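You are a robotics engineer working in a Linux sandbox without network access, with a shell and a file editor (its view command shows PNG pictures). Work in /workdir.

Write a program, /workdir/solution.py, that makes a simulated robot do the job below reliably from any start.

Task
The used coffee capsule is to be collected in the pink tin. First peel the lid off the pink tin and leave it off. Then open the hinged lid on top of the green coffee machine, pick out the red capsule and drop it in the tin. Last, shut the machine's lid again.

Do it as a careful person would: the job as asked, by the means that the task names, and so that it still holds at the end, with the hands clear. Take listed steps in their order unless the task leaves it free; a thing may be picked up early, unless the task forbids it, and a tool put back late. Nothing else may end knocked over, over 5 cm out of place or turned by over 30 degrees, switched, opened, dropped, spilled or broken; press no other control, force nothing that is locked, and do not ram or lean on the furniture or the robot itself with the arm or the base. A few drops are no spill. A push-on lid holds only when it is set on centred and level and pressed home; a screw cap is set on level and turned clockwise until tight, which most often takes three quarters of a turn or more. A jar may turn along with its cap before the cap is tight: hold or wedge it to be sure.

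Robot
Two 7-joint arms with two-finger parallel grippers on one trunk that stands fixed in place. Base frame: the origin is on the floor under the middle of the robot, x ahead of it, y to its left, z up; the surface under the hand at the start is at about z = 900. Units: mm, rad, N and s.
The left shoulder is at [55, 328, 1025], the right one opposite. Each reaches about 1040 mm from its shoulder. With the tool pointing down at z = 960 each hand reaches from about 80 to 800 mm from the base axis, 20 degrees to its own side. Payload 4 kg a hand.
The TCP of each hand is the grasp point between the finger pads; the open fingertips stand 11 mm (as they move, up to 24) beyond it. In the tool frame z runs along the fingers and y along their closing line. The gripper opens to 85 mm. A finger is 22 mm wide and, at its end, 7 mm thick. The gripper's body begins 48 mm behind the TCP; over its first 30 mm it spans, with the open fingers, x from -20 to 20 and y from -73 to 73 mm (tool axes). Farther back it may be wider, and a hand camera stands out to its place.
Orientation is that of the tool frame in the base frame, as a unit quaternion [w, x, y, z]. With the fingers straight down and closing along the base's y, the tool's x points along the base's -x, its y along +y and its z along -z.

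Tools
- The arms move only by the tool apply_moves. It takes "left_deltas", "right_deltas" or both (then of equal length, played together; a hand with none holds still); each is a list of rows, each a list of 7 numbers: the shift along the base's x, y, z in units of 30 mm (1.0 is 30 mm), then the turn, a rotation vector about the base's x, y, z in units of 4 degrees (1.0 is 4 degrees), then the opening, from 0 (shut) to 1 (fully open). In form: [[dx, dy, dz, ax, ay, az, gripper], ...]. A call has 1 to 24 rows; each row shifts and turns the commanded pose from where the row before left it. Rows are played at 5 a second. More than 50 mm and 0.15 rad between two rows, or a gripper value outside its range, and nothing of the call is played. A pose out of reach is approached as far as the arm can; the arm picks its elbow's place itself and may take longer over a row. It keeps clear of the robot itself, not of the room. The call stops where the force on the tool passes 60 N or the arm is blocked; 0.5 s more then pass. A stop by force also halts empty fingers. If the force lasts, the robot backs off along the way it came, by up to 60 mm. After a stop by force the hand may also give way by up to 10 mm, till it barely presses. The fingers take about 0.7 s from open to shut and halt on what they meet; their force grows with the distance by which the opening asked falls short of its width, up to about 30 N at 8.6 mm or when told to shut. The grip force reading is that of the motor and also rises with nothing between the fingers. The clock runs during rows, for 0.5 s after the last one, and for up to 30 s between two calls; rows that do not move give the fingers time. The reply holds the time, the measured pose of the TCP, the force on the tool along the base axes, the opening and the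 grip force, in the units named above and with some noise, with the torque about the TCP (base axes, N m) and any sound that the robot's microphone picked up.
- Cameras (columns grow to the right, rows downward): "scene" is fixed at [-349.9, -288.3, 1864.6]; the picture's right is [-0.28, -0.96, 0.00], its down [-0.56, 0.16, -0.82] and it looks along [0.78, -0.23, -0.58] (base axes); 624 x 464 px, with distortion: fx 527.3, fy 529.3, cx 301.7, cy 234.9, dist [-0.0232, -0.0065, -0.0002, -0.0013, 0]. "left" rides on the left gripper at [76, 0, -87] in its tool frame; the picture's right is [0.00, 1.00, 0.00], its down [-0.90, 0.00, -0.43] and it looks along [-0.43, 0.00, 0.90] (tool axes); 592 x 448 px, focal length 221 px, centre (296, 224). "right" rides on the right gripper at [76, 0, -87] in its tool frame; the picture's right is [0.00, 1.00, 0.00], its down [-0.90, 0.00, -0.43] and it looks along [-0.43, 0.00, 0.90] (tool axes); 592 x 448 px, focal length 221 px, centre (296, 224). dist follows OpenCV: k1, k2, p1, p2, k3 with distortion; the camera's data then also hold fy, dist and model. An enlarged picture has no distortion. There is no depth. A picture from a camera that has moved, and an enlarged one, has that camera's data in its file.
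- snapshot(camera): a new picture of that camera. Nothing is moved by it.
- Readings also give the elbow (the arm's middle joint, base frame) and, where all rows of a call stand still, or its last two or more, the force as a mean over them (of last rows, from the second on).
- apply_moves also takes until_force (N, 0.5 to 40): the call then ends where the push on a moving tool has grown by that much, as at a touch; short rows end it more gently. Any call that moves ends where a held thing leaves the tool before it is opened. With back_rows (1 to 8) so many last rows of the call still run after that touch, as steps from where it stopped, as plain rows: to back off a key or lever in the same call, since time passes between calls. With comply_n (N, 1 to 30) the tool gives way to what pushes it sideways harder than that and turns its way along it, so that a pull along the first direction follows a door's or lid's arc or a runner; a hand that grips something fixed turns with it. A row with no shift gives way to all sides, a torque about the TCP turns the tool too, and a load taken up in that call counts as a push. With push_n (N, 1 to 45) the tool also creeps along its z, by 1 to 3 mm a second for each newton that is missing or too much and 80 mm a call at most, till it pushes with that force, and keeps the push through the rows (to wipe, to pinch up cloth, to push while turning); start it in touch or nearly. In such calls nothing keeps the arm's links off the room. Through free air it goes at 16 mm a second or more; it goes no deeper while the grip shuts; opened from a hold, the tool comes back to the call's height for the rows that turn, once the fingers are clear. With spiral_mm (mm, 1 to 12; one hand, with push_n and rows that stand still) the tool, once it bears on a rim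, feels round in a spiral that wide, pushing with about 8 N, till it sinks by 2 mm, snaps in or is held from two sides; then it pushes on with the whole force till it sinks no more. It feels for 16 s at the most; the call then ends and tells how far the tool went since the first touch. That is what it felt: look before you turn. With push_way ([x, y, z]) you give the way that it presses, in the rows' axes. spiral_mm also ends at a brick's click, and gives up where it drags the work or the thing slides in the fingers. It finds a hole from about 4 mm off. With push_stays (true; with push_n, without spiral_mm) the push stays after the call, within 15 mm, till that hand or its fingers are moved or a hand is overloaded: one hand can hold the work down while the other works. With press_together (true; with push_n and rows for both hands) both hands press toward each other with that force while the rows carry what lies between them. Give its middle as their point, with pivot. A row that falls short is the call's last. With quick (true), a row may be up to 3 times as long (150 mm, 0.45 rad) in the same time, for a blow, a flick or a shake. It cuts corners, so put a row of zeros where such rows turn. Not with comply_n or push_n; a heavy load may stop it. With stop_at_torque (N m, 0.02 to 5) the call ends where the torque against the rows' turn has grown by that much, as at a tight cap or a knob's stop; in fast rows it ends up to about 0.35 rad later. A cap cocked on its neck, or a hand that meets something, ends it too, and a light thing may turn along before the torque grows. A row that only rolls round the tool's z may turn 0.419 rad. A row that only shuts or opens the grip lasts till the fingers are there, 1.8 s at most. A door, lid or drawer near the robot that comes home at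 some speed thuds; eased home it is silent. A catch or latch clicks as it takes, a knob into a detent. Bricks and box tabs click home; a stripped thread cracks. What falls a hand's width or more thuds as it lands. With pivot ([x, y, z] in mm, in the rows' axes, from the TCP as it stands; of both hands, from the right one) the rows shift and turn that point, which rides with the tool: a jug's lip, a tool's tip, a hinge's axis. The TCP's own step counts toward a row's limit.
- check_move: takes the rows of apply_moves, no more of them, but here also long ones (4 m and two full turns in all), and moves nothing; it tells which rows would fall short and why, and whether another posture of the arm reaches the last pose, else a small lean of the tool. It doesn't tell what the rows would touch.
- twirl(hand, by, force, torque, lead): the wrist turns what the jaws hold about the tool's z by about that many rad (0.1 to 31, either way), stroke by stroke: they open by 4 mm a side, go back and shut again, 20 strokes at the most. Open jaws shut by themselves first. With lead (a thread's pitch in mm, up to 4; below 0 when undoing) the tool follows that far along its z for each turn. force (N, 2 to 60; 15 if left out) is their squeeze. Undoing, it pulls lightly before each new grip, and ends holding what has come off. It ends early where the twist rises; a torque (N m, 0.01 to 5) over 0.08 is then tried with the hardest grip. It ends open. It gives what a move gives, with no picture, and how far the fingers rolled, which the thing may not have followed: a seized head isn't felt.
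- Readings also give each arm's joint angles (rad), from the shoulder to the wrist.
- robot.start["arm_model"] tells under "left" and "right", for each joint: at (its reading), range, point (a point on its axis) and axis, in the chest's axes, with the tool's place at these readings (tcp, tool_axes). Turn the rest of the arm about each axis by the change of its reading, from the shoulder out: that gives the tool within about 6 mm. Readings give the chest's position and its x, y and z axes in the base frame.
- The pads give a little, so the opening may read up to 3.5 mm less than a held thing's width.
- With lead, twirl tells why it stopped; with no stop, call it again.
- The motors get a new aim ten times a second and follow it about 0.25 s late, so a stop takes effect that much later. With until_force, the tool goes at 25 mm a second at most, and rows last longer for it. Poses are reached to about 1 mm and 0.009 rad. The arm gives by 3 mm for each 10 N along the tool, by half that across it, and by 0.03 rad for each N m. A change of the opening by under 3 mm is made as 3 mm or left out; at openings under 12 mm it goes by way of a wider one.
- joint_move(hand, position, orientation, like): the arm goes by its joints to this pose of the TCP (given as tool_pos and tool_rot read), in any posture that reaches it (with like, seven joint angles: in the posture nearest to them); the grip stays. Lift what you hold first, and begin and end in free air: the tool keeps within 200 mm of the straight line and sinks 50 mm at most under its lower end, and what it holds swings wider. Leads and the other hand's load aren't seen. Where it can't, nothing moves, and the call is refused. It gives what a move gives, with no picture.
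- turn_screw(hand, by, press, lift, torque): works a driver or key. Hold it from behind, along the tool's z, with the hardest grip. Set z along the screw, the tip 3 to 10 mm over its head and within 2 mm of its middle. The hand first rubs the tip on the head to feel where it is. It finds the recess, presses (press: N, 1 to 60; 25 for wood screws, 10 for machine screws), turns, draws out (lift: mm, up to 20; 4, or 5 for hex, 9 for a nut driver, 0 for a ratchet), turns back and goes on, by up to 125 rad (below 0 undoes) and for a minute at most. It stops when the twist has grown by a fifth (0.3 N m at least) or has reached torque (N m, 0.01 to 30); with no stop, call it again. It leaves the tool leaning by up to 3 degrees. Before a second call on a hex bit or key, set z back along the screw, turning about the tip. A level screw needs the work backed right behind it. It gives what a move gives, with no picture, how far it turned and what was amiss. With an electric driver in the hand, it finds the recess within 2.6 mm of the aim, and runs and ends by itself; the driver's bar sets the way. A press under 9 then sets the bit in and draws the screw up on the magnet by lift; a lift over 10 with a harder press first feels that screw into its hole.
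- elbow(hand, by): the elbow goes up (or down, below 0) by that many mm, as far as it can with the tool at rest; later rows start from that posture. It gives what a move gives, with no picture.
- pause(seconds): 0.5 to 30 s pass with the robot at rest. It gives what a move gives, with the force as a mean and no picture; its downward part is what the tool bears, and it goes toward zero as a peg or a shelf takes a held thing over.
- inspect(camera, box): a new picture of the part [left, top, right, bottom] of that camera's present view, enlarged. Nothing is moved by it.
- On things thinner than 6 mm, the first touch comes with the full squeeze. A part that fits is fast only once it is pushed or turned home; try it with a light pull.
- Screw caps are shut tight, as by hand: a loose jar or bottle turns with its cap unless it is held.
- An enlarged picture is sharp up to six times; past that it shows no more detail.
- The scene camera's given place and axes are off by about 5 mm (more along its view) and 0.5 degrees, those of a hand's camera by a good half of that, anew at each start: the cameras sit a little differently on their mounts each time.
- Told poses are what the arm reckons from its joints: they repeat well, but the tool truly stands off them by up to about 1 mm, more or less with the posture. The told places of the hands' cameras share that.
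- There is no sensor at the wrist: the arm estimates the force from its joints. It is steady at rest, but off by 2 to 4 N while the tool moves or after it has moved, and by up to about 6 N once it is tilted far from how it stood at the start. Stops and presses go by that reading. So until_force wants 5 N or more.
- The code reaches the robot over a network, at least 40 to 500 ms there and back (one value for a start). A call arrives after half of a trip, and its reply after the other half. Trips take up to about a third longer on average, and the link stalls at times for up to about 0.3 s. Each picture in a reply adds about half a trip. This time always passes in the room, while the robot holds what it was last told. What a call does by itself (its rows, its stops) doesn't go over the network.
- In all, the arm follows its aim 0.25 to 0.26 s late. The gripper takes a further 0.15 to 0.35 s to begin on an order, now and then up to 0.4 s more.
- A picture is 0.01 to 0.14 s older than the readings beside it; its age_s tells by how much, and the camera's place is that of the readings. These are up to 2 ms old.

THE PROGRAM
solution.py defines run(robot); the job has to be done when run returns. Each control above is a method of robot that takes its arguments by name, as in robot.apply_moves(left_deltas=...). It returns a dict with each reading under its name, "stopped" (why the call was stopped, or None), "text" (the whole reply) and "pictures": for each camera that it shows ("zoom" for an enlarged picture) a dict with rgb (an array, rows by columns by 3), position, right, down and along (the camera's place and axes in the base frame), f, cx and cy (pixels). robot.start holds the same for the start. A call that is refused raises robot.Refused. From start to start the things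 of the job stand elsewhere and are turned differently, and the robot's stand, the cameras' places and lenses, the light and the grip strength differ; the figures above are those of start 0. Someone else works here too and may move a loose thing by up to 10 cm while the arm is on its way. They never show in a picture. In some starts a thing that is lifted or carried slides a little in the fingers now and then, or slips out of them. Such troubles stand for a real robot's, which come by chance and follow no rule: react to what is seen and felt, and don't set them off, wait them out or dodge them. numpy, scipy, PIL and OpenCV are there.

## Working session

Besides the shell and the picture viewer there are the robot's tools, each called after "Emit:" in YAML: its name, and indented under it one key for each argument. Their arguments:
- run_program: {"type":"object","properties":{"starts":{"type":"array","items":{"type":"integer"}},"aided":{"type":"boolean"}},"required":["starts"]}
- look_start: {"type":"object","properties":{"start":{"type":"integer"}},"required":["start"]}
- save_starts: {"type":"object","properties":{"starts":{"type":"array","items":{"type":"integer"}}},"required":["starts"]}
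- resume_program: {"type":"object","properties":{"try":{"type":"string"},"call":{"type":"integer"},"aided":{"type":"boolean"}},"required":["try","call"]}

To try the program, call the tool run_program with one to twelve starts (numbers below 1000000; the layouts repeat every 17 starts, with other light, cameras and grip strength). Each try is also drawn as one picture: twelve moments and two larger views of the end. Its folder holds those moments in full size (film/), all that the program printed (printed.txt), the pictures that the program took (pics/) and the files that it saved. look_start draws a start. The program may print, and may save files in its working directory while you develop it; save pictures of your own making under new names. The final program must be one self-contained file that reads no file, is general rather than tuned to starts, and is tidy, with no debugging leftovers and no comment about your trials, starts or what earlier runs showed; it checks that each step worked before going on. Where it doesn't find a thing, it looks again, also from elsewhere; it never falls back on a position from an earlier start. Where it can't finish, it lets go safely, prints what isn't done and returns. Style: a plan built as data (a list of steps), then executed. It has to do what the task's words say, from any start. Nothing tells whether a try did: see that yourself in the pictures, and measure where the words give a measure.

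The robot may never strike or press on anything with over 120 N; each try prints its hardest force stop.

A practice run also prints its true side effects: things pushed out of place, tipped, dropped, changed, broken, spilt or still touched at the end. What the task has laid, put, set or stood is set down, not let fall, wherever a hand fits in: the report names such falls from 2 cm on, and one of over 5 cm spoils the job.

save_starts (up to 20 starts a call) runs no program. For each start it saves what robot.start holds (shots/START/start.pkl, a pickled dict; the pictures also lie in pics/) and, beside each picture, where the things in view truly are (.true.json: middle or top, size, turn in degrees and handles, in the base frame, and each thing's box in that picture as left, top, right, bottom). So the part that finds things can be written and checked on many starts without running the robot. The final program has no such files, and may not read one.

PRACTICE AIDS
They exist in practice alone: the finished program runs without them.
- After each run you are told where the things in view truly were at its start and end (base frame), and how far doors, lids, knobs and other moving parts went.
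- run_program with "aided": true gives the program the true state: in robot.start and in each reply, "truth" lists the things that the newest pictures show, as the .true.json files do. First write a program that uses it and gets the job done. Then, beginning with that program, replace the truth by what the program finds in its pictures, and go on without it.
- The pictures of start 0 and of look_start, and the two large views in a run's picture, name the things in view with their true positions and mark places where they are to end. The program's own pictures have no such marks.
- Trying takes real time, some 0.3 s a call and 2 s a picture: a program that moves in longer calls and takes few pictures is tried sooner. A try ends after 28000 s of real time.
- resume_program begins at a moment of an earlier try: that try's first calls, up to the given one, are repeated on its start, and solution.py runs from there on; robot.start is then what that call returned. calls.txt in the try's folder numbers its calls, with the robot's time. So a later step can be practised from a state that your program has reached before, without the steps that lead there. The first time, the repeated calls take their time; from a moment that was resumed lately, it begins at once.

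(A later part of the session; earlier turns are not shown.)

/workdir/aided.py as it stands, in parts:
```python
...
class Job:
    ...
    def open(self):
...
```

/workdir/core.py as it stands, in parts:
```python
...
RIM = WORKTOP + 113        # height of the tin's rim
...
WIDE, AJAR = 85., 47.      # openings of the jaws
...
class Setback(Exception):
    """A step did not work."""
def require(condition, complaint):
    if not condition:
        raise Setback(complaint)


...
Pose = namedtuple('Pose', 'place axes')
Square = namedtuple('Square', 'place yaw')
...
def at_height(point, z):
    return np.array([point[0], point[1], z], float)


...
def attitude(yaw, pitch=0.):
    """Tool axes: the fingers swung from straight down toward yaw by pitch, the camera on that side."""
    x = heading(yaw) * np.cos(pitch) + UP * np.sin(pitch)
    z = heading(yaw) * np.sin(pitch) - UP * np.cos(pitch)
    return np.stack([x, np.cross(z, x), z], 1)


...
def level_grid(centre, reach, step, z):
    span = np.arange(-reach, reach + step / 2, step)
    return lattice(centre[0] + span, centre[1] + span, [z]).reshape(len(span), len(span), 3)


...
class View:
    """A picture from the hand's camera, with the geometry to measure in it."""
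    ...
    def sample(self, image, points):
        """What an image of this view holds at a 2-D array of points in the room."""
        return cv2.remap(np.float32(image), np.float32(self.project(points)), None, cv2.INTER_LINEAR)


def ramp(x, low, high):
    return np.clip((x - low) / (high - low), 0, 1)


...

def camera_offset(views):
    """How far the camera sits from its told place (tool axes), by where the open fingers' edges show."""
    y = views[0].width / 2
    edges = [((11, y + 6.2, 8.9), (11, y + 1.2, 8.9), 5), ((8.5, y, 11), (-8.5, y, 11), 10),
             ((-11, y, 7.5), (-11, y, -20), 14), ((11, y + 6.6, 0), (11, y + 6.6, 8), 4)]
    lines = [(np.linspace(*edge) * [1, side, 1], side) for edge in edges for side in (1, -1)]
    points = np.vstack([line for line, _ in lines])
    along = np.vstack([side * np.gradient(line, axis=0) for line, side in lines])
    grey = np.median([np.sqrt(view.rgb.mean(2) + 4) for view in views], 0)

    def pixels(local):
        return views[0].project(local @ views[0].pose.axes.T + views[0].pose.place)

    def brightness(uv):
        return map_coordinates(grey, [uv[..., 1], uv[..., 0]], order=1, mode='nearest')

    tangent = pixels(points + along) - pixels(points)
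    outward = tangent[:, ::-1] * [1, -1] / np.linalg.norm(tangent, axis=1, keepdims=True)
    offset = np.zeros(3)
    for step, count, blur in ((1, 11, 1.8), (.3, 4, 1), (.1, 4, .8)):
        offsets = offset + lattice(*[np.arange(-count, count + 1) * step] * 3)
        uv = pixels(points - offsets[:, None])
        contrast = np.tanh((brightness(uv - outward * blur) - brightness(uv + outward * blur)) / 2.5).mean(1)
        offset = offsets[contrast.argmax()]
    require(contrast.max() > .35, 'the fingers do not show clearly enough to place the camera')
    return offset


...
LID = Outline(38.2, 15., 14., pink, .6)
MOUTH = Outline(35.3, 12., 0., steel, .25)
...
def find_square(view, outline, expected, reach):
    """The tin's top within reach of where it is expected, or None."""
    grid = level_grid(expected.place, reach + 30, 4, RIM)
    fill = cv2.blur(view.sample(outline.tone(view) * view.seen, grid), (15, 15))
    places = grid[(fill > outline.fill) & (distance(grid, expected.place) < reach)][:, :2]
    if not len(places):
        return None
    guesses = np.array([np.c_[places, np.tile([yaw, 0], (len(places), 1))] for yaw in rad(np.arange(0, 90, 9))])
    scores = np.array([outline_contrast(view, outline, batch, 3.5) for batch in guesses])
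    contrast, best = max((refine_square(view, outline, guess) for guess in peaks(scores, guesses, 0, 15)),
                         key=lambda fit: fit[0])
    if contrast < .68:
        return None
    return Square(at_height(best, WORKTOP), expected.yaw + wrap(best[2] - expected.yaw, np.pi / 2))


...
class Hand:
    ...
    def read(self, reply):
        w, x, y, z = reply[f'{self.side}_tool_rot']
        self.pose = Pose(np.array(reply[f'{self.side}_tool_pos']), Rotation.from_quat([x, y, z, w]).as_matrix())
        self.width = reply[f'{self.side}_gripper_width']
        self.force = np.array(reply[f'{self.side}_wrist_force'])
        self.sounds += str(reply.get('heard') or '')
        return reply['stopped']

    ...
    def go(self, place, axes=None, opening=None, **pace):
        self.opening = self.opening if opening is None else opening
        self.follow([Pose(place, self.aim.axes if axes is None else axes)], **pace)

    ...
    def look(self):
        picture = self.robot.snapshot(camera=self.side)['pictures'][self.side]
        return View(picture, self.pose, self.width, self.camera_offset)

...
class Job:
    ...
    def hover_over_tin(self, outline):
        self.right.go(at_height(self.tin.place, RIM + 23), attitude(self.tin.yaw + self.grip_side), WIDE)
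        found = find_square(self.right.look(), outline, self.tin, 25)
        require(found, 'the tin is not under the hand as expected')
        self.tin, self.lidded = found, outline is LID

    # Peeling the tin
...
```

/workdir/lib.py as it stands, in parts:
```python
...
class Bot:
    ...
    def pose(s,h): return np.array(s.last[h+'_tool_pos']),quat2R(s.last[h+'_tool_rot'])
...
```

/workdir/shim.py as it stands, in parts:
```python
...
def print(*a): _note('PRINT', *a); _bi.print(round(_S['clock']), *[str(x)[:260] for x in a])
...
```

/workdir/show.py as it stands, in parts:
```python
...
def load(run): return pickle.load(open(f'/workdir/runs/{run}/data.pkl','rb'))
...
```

```bash
cd /workdir && python - <<'E'
s=open('core.py').read()
def rep(a,b):
    global s
    assert s.count(a)==1,a
    s=s.replace(a,b)
rep('''def camera_offset(views):''','''def glare(view):
    return ramp(view.rgb[..., 0], 235, 250) * ramp(view.rgb[..., 1], 170, 210)


def camera_offset(views):''')
rep('''    """The tin's top within reach of where it is expected, or None."""
    grid = level_grid(expected.place, reach + 30, 4, RIM)
    fill = cv2.blur(view.sample(outline.tone(view) * view.seen, grid), (15, 15))
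''','''    """The tin's top within reach of where it is expected, or None. Its tone is judged where no glare hides it."""
    grid, legible = level_grid(expected.place, reach + 30, 4, RIM), 1 - glare(view)
    fill = cv2.blur(view.sample(outline.tone(view) * view.seen * legible, grid), (15, 15))
    fill /= np.maximum(cv2.blur(view.sample(legible, grid), (15, 15)), .3)
''')
rep('''        self.right.go(at_height(self.tin.place, RIM + 23), attitude(self.tin.yaw + self.grip_side), WIDE)
        found = find_square(self.right.look(), outline, self.tin, 25)
        require(found, 'the tin is not under the hand as expected')
        self.tin, self.lidded = found, outline is LID
''','''        """Measure the tin from where the hand will sink onto it, or else with the camera straight above it."""
        axes = attitude(self.tin.yaw + self.grip_side)
        for back in (0, 60):
            self.right.go(at_height(self.tin.place - back * axes[:, 0], RIM + 23), axes, WIDE)
            if found := find_square(self.right.look(), outline, self.tin, 25):
                self.tin, self.lidded = found, outline is LID
                return
        raise Setback('the tin is not under the hand as expected')
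''')
open('core.py','w').write(s)
E
cat > t22.py <<'E'
import pickle,numpy as np,cv2,sys,importlib
from multiprocessing import Pool
from core import *
import core_031 as old
S=pickle.load(open('tins.pkl','rb'))
def one(k):
    s=S[k]; v=View(s['pic'],Pose(*s['pose']),s['width'],s['offset']); r=[]
    reach=25 if s['fn'].startswith('hover') else 150
    for fs,(a,b) in ((old.find_square,(old.LID,old.MOUTH)),(find_square,(LID,MOUTH))):
        f=fs(v,a if s['on'] else b,Square(s['c']+[2,-2,0],s['yaw']),reach)
        r+=[np.nan]*3 if f is None else [(f.place-s['c'])@v.pose.axes[:,0],(f.place-s['c'])@v.pose.axes[:,1],np.degrees(f.yaw-s['yaw'])]
    r.append(find_square(v,MOUTH if s['on'] else LID,Square(s['c'],s['yaw']),reach) is not None)
    return r
with Pool(2) as p: R=np.array(p.map(one,range(len(S))),float)
np.set_printoptions(precision=1,suppress=True,linewidth=200)
for on in (True,False):
  for fn in ('hover_over_tin','sight_tin'):
    m=np.array([s['on']==on and s['fn']==fn for s in S]); print(on,fn,m.sum(),'miss',np.isnan(R[m][:,[0,3]]).sum(0),'other outline found',R[m,6].sum()); print(np.nanpercentile(np.abs(R[m,:6]),[50,95,100],axis=0))
for k,s in enumerate(S):
    if s['on'] and s['fn'][0]=='h' and (not abs(R[k,4])<2 or '4005' in s['f']): print(s['f'][5:-9],s['i'],R[k])
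    if R[k,6]: print('other',s['f'][5:-9],s['i'],s['on'],s['fn'])
E
time python t22.py
```

```text
True hover_over_tin 74 miss [4 0] other outline found 0.0
[[ 1.6  0.5  0.5  1.6  0.5  0.5]
 [ 3.6  2.1  1.9  3.7  2.2  2.4]
 [ 4.8  2.4  2.7  4.8  2.4 12. ]]
True sight_tin 143 miss [0 0] other outline found 1.0
[[0.7 0.9 0.5 0.7 0.9 0.5]
 [2.2 2.1 1.4 2.2 2.1 1.4]
 [2.8 3.1 1.8 2.8 3.1 1.8]]
False hover_over_tin 67 miss [0 0] other outline found 0.0
[[0.6 0.6 0.5 0.6 0.6 0.5]
 [1.6 1.8 1.8 1.6 1.8 1.8]
 [2.7 2.4 4.4 2.7 2.4 4.4]]
False sight_tin 202 miss [0 0] other outline found 0.0
[[0.7 0.7 0.4 0.7 0.7 0.4]
 [2.  2.3 2.1 2.  2.3 2.1]
 [2.5 3.3 3.4 2.5 3.3 3.4]]
017_start28 9 [ 3.1  2.2 -0.2  3.1  2.2 -0.2  0. ]
other 020_start20 7 True sight_tin
021_start25 9 [ 2.3 -2.4 -0.7  2.3 -2.4 -0.7  0. ]
025_start40 9 [-3.1  2.2  0.1 -3.1  2.2  0.1  0. ]
026_start42 9 [ 1.5 -2.2 -0.8  1.5 -2.2 -0.8  0. ]
026_start44 12 [ 0.5  0.3  2.7 -4.5 -2.1  2.4  0. ]
033_start4005 9 [-1.2  0.1  2.4 -1.2  0.2  2.4  0. ]
033_start4005 11 [ nan  nan  nan -1.3  1.3 11.5  0. ]
033_start4005 13 [ nan  nan  nan -1.2  0.3  2.4  0. ]
033_start4005 15 [ nan  nan  nan -0.7  0.5  2.4  0. ]
033_start4005 17 [ nan  nan  nan -1.7  1.3 12.   0. ]
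real	5m30.991s
user	8m50.404s
sys	0m56.513s
```

```bash
cd /workdir && wc -l core.py && sed -n 1,420p core.py
```

```text
1084 core.py
"""Collect the coffee machine's used capsule in the pink tin.

The right hand finds everything with its camera and does the work; the left hand holds the tin while
its lid is peeled off. Lengths are in mm, angles in rad and forces in N. The plan is at the end.
"""
import itertools
from collections import Counter, namedtuple
from contextlib import suppress
from functools import cached_property

import cv2
import numpy as np
from scipy.ndimage import map_coordinates
from scipy.spatial.transform import Rotation

rad = np.radians
UP = np.array([0., 0., 1.])

WORKTOP = 900.
RIM = WORKTOP + 113        # height of the tin's rim
HOVER = RIM + 30           # an upright hand clears the tin here and still fits under a wall shelf
WIDE, AJAR = 85., 47.      # openings of the jaws

# What the jaws read when they hold each thing.
WIDTHS = {'lid': (78, 84), 'tin': (70, 77), 'knob': (19, 28), 'capsule': (15, 40)}

# The machine's own axes start on the worktop under the hinge of its lid (the flap); x points to its front.
HINGE = np.array([0., 0., 229.])
KNOB = np.array([143.5, 0., 203.])
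SEAT = np.array([49., 0., 187.])
FLAP_OPEN = rad(92)


class Setback(Exception):
    """A step did not work."""


def require(condition, complaint):
    if not condition:
        raise Setback(complaint)


# ------------------------------------------------------------------------------------------ geometry

Pose = namedtuple('Pose', 'place axes')
Square = namedtuple('Square', 'place yaw')


def heading(angle):
    return np.array([np.cos(angle), np.sin(angle), 0.])


def bearing(vector):
    return np.arctan2(vector[1], vector[0])


def wrap(angle, period=2 * np.pi):
    return (angle + period / 2) % period - period / 2


def rotation(vector):
    return Rotation.from_rotvec(vector).as_matrix()


def at_height(point, z):
    return np.array([point[0], point[1], z], float)


def distance(a, b):
    """Level distance."""
    return np.linalg.norm(a[..., :2] - b[..., :2], axis=-1)


def gap(point, a, b):
    """Level distance of a point from the line between a and b."""
    line = (b - a)[:2]
    share = np.clip((point - a)[:2] @ line / max(line @ line, 1e-6), 0, 1)
    return distance(a + share * (b - a), point)


def differ(a, b, length, angle):
    return distance(a.place, b.place) > length or abs(a.yaw - b.yaw) > angle


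def attitude(yaw, pitch=0.):
    """Tool axes: the fingers swung from straight down toward yaw by pitch, the camera on that side."""
    x = heading(yaw) * np.cos(pitch) + UP * np.sin(pitch)
    z = heading(yaw) * np.sin(pitch) - UP * np.cos(pitch)
    return np.stack([x, np.cross(z, x), z], 1)


def lattice(*spans):
    """All combinations of the given coordinates, one in each row."""
    return np.stack(np.meshgrid(*spans, indexing='ij'), -1).reshape(-1, len(spans)).astype(float)


def level_grid(centre, reach, step, z):
    span = np.arange(-reach, reach + step / 2, step)
    return lattice(centre[0] + span, centre[1] + span, [z]).reshape(len(span), len(span), 3)


# ------------------------------------------------------------------------------------------ pictures

def gripper_parts(width):
    """Convex parts of the gripper in tool axes."""
    y = width / 2
    tip = np.interp(width, (0, 35, 60, 77, 85), (25, 24, 20, 15, 12))
    pad = lattice((-12, 12), (y - 1, y + 9), (tip, tip - 40))
    link = np.vstack([lattice((-15, 15), (y - 2, y + 20), [tip - 38]), lattice((-20, 20), (6, 50 + y / 2), [-78])])
    palm = lattice((-38, 38), (-40, 40), (-63, -80))
    return [pad, link, pad * [1, -1, 1], link * [1, -1, 1], palm]


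class View:
    """A picture from the hand's camera, with the geometry to measure in it."""

    def __init__(self, picture, pose, width, offset):
        self.picture, self.pose, self.width = picture, pose, width
        self.eye = picture['position'] + pose.axes @ offset
        self.axes = np.array([picture['right'], picture['down'], picture['along']])
        self.focal, self.centre = picture['f'], np.array([picture['cx'], picture['cy']])
        self.rgb = picture['rgb'].astype(np.float32)
        self.log = np.log(cv2.GaussianBlur(self.rgb, (0, 0), .7) + 8)
        self.seen = 1 - self.silhouette(part @ pose.axes.T + pose.place for part in gripper_parts(width))

    @cached_property
    def tint(self):
        """Log red, green and blue against the prevailing colour, which takes out the light's cast."""
        return np.moveaxis(self.log - np.median(self.log[::4, ::4][self.seen[::4, ::4] > 0], 0), 2, 0)

    def project(self, points):
        local = (points - self.eye) @ self.axes.T
        return local[..., :2] / np.maximum(local[..., 2:], 5) * self.focal + self.centre

    def on_level(self, pixel, z):
        ray = np.append((pixel - self.centre) / self.focal, 1) @ self.axes
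        return self.eye + ray * (z - self.eye[2]) / ray[2]

    def silhouette(self, solids):
        mask = np.zeros(self.rgb.shape[:2], np.uint8)
        for solid in solids:
            cv2.fillConvexPoly(mask, cv2.convexHull(np.int32(np.round(self.project(solid) * 8))), 1, shift=3)
        return mask

    def sample(self, image, points):
        """What an image of this view holds at a 2-D array of points in the room."""
        return cv2.remap(np.float32(image), np.float32(self.project(points)), None, cv2.INTER_LINEAR)


def ramp(x, low, high):
    return np.clip((x - low) / (high - low), 0, 1)


def smooth(image, sigma):
    return cv2.GaussianBlur(np.float32(image), (0, 0), sigma)


def pink(view):
    r, g, b = view.tint
    return ramp((r + b) / 2 - g, .08, .2) * ramp(b - g, .08, .2) * ramp(r - g, 1.2, .9)


def steel(view):
    r, g, _ = view.tint
    return ramp(g, -.15, -.45) * ramp(r - g, .15, 0)


def green(view):
    r, g, b = view.tint
    return ramp(.85 * g - r, .08, .2) * ramp(g - (r + b) / 2, .02, .09) * ramp(g, .25, 0)


def red(view):
    r, g, b = np.moveaxis(view.log, 2, 0)
    return ramp(r - np.maximum(g, b), .8, 1.2)


def glare(view):
    return ramp(view.rgb[..., 0], 235, 250) * ramp(view.rgb[..., 1], 170, 210)


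def camera_offset(views):
    """How far the camera sits from its told place (tool axes), by where the open fingers' edges show."""
    y = views[0].width / 2
    edges = [((11, y + 6.2, 8.9), (11, y + 1.2, 8.9), 5), ((8.5, y, 11), (-8.5, y, 11), 10),
             ((-11, y, 7.5), (-11, y, -20), 14), ((11, y + 6.6, 0), (11, y + 6.6, 8), 4)]
    lines = [(np.linspace(*edge) * [1, side, 1], side) for edge in edges for side in (1, -1)]
    points = np.vstack([line for line, _ in lines])
    along = np.vstack([side * np.gradient(line, axis=0) for line, side in lines])
    grey = np.median([np.sqrt(view.rgb.mean(2) + 4) for view in views], 0)

    def pixels(local):
        return views[0].project(local @ views[0].pose.axes.T + views[0].pose.place)

    def brightness(uv):
        return map_coordinates(grey, [uv[..., 1], uv[..., 0]], order=1, mode='nearest')

    tangent = pixels(points + along) - pixels(points)
    outward = tangent[:, ::-1] * [1, -1] / np.linalg.norm(tangent, axis=1, keepdims=True)
    offset = np.zeros(3)
    for step, count, blur in ((1, 11, 1.8), (.3, 4, 1), (.1, 4, .8)):
        offsets = offset + lattice(*[np.arange(-count, count + 1) * step] * 3)
        uv = pixels(points - offsets[:, None])
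        contrast = np.tanh((brightness(uv - outward * blur) - brightness(uv + outward * blur)) / 2.5).mean(1)
        offset = offsets[contrast.argmax()]
    require(contrast.max() > .35, 'the fingers do not show clearly enough to place the camera')
    return offset


def overlay(views, tone, grid):
    """Mean of a tone over the views that show each point of the grid."""
    seen = np.array([view.sample(view.seen, grid) for view in views])
    tones = np.array([view.sample(tone(view), grid) for view in views])
    return (tones * seen).sum(0) / np.maximum(seen.sum(0), min(len(views), 1.5))


def peaks(heat, places, floor, apart, count=3):
    """The best places by their heat, some way apart from each other."""
    heat, places, found = heat.ravel().copy(), places.reshape(heat.size, -1), []
    while len(found) < count and heat.max() > floor:
        found.append(places[heat.argmax()])
        heat[distance(places, found[-1]) < apart] = floor
    return found


def red_patch(view, centre, reach):
    """The reddest capsule-sized patch within reach of a point, on its level: how red (0 to 1), and its middle."""
    grid, tone = level_grid(centre, reach + 24, 2, centre[2]), red(view)
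    fill = cv2.blur(view.sample(tone, grid), (11, 11)) * (distance(grid, centre) <= reach)
    patch = grid.reshape(-1, 3)[fill.argmax()]
    pixels = np.stack(np.indices(tone.shape)[::-1], -1)
    middle, radius = view.project(patch), 26 * view.focal / np.linalg.norm(patch - view.eye)
    for _ in range(4):
        middle = np.average(pixels, (0, 1), tone * (distance(pixels, middle) < radius) + 1e-9)
    return fill.max(), view.on_level(middle, centre[2])


def red_spots(views, grid):
    """How clearly at least two of the views show a lone, capsule-sized red spot at each point of a 3 mm grid."""
    tones = [view.sample(red(view) * view.seen, grid) for view in views]
    return np.sort([cv2.blur(tone, (7, 7)) - 2 * cv2.blur(tone, (27, 27)) for tone in tones], 0)[-2]


# ------------------------------------------------------------------------------------------- the tin

# The tin's top as seen from above: half its width, its corner radius, how far down the sides that face
# the camera add to its outline, its tone and the least share of it that has this tone.
Outline = namedtuple('Outline', 'half corner skirt tone fill')
LID = Outline(38.2, 15., 14., pink, .6)
MOUTH = Outline(35.3, 12., 0., steel, .25)


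def rounded_square(half, corner):
    """Points on the outline of a square with round corners, and their normals."""
    run = np.linspace(-1, 1, 8) * (half - corner)
    normals = np.array([heading(angle) for angle in rad([0] * 8 + [25, 65])])
    points = np.array([(half - corner, y, 0) for y in [*run, run[-1], run[-1]]]) + corner * normals
    quarters = [rotation(UP * k * np.pi / 2).T for k in range(4)]
    return np.vstack([points @ q for q in quarters]), np.vstack([normals @ q for q in quarters])


def outline_contrast(view, outline, guesses, blur):
    """How well each guess (x, y, yaw, extra half width) lies on edges in the picture."""
    points, normals = rounded_square(outline.half, outline.corner)
    turns = rotation(guesses[:, 2:3] * UP).transpose(0, 2, 1)
    normals = normals @ turns
    points = points @ turns + guesses[:, None, :3] * [1, 1, 0] + UP * RIM + normals * guesses[:, None, 3:]
    facing = ((view.eye - points) * normals).sum(2, keepdims=True) > 0
    points = points - UP * outline.skirt * facing
    step = view.sample(view.log, points + normals * blur) - view.sample(view.log, points - normals * blur)
    light = step.mean(2)
    strength = np.sqrt(light ** 2 + 4 * ((step - light[..., None]) ** 2).sum(2))
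    seen = view.sample(view.seen, points + normals * blur)
    return (np.tanh(strength / .5) * seen + .3 * (1 - seen)).mean(1)


def refine_square(view, outline, guess):
    for step, blur in ((2.5, 3), (.8, 1.5), (.25, 1)):
        span = np.arange(-3, 4) * step
        guesses = guess + lattice(span, span, span / 45, span[1:-1] if step < 1 else [0])
        guess = guesses[outline_contrast(view, outline, guesses, blur).argmax()]
    return outline_contrast(view, outline, guess[None], 2.5)[0], guess


def find_square(view, outline, expected, reach):
    """The tin's top within reach of where it is expected, or None. Its tone is judged where no glare hides it."""
    grid, legible = level_grid(expected.place, reach + 30, 4, RIM), 1 - glare(view)
    fill = cv2.blur(view.sample(outline.tone(view) * view.seen * legible, grid), (15, 15))
    fill /= np.maximum(cv2.blur(view.sample(legible, grid), (15, 15)), .3)
    places = grid[(fill > outline.fill) & (distance(grid, expected.place) < reach)][:, :2]
    if not len(places):
        return None
    guesses = np.array([np.c_[places, np.tile([yaw, 0], (len(places), 1))] for yaw in rad(np.arange(0, 90, 9))])
    scores = np.array([outline_contrast(view, outline, batch, 3.5) for batch in guesses])
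    contrast, best = max((refine_square(view, outline, guess) for guess in peaks(scores, guesses, 0, 15)),
                         key=lambda fit: fit[0])
    if contrast < .68:
        return None
    return Square(at_height(best, WORKTOP), expected.yaw + wrap(best[2] - expected.yaw, np.pi / 2))


def likely_tops(views, outline, centre):
    """Places where a patch of the tin's tone and size lines up between the views at the tin's height."""
    grid = level_grid(centre, 800, 5, RIM)
    tone = overlay(views, outline.tone, grid)
    tops = peaks(cv2.blur(tone, (14, 14)) - cv2.blur(tone, (30, 30)), grid, .15, 90)
    return [at_height(top, WORKTOP) for top in tops]


class Worktop:
    """Map of the bare worktop: its grain lines up between views only where nothing stands on it."""

    REACH, STEP = 750, 3

    def __init__(self, views, centre, tin):
        self.grid = level_grid(centre, self.REACH, self.STEP, WORKTOP)
        hull = np.array([tin + 58 * heading(a) + UP * z for a in rad(np.arange(0, 360, 30)) for z in (0, 116)])
        layers, behind_tin = [], False
        for view in views:
            colour, hidden = view.sample(view.log, self.grid), view.silhouette([hull])
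            grain = np.tanh((smooth(colour.mean(2), .8) - smooth(colour.mean(2), 3)) / .03)
            seen = cv2.erode(view.sample(view.seen * (1 - hidden), self.grid), np.ones((7, 7))) > .99
            layers.append((grain, seen, colour[..., 2] - colour[..., 0]))
            behind_tin = behind_tin | (view.sample(view.seen * hidden, self.grid) > 0)
        matches, blueness, shown = 0, 0, False
        for (a, seen_a, blue_a), (b, seen_b, blue_b) in itertools.combinations(layers, 2):
            both = seen_a & seen_b
            power = np.sqrt(smooth(a * a * both, 5) * smooth(b * b * both, 5) + 1e-4)
            match = both & (smooth(a * b * both, 5) > .6 * power)
            matches, blueness, shown = matches + match, blueness + match * (blue_a + blue_b) / 2, shown | both
        flat, blueness = matches > 0, blueness / np.maximum(matches, 1)
        # Saucers and a sink's rim are nearly flat too, but paler than the wood around them.
        pale = blueness - smooth(blueness, 20) / np.maximum(smooth(flat, 20), 1e-3) > .09
        bare = flat & ~(pale & (distance(self.grid, tin) > 130)) | behind_tin & ~shown
        bare = cv2.morphologyEx(np.uint8(bare), cv2.MORPH_CLOSE, np.ones((5, 5)))
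        self.room = cv2.distanceTransform(bare, cv2.DIST_L2, 5) * self.STEP
        self.red_things = cv2.dilate(np.uint8(overlay(views, red, self.grid) > .3), np.ones((15, 15))) > 0

    def clearance(self, places):
        """Distance to the nearest thing or edge."""
        cells = (np.atleast_2d(places) - self.grid[0, 0])[:, :2] / self.STEP
        return map_coordinates(self.room, cells.T, order=1)

    def free_places(self, clearance):
        return list(self.grid[::6, ::6][self.room[::6, ::6] > clearance])


# --------------------------------------------------------------------------------------- the machine
# A machine's state is (x, y, the way its front faces, the angle of its flap).

def prism(back, front, half, nose, low, high):
    """Corners of an upright block with a round nose."""
    bend = rad(np.arange(-90, 91, 22.5))
    side = np.sign(bend) * (half - nose) + nose * np.sin(bend)
    plan = [(back, -half), *zip(front - nose + nose * np.cos(bend), side), (back, half)]
    return np.array([(x, y, z) for x, y in plan for z in (low, high)], float)


HOUSING = [prism(-97, 88, 54, 50, 0, 172), prism(-97, 0, 54, 2, 172, 227), prism(60, 116, 35, 18, 145, 172)]
FLAP = prism(0, 119, 54.5, 54, 175, 227)
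BALL = KNOB + [(x, r * np.cos(a), r * np.sin(a)) for x, r in ((-10, 10.3), (-3, 12.8), (4, 10.3), (7.5, 4.5))
               for a in rad(np.arange(0, 360, 22.5))]
# Boxes that the hand keeps out of, by two corners: housing, raised flap, spout and cup stand.
BULK = np.array([[(-170, -56, 0), (90, 56, 172)], [(-170, -56, 0), (30, 56, 390)],
                 [(0, -37, 143), (121, 37, 172)], [(0, -40, 0), (156, 40, 41)]])


def on_machine(points, state):
    return np.asarray(points) @ rotation(UP * state[2]).T + at_height(state, WORKTOP)


def room_to_machine(points, state):
    local = (points - at_height(state, WORKTOP)) @ rotation(UP * state[2])
    return np.min([np.maximum(low - local, local - high).max(-1) for low, high in BULK], 0)


def on_flap(points, state):
    return on_machine((points - HINGE) @ rotation([0, -state[3], 0]).T + HINGE, state)


def machine_solids(state):
    return [on_machine(block, state) for block in HOUSING] + [on_flap(FLAP, state)]


def fit_machine(views, state, steps, free_flap=False):
    """Climb, in ever shorter steps, to the state whose outline covers the most green. Returns score and state."""
    layers = [(view, np.float32((2 * green(view) - 1) * view.seen)) for view in views]

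    def score(guess, knob_weight):
        return sum(cv2.sumElems(evidence * view.silhouette(machine_solids(guess)))[0]
                   - knob_weight * evidence[view.silhouette([on_flap(BALL, guess)]) > 0].sum()
                   for view, evidence in layers)

    for step in steps:
        ahead, aside = heading(state[2])[:2], heading(state[2] + np.pi / 2)[:2]
        moves = [[*ahead, 0, 0], [*aside, 0, 0], [*-aside, 1 / KNOB[0], 0], [0, 0, .01, 0]]
        moves += [[0, 0, 0, .01]] * free_flap
        moves = step * np.vstack([moves, np.negative(moves)])
        knob_weight = 1 if step > 2 else 4
        top = score(state, knob_weight)
        while max(scores := [score(state + move, knob_weight) for move in moves]) > top:
            state, top = state + moves[np.argmax(scores)], max(scores)
    return top, state


def shows_machine(view, state):
    inside = view.silhouette(machine_solids(state)) * view.seen > 0
    return inside.sum() > 1500 and green(view)[inside].mean() > .65


def spot_machine(view):
    """The rough state of the shut machine, from the large green patches of a view, or None."""
    _, _, stats, centres = cv2.connectedComponentsWithStats(np.uint8(cv2.blur(green(view) * view.seen, (9, 9)) > .6))
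    fits = []
    for centre in centres[1:][stats[1:, cv2.CC_STAT_AREA] > 1500]:
        middle = view.on_level(centre, WORKTOP + 140)
        if (middle - view.eye) @ view.axes[2] > 0 and distance(middle, view.eye) < 1200:
            fits += [fit_machine([view], np.array([*middle[:2], bearing(view.eye - middle) + turn, 0]), (20, 10, 5))
                     for turn in rad(np.arange(-120, 121, 40))]
    state = max(fits, key=lambda fit: fit[0])[1] if fits else None
```

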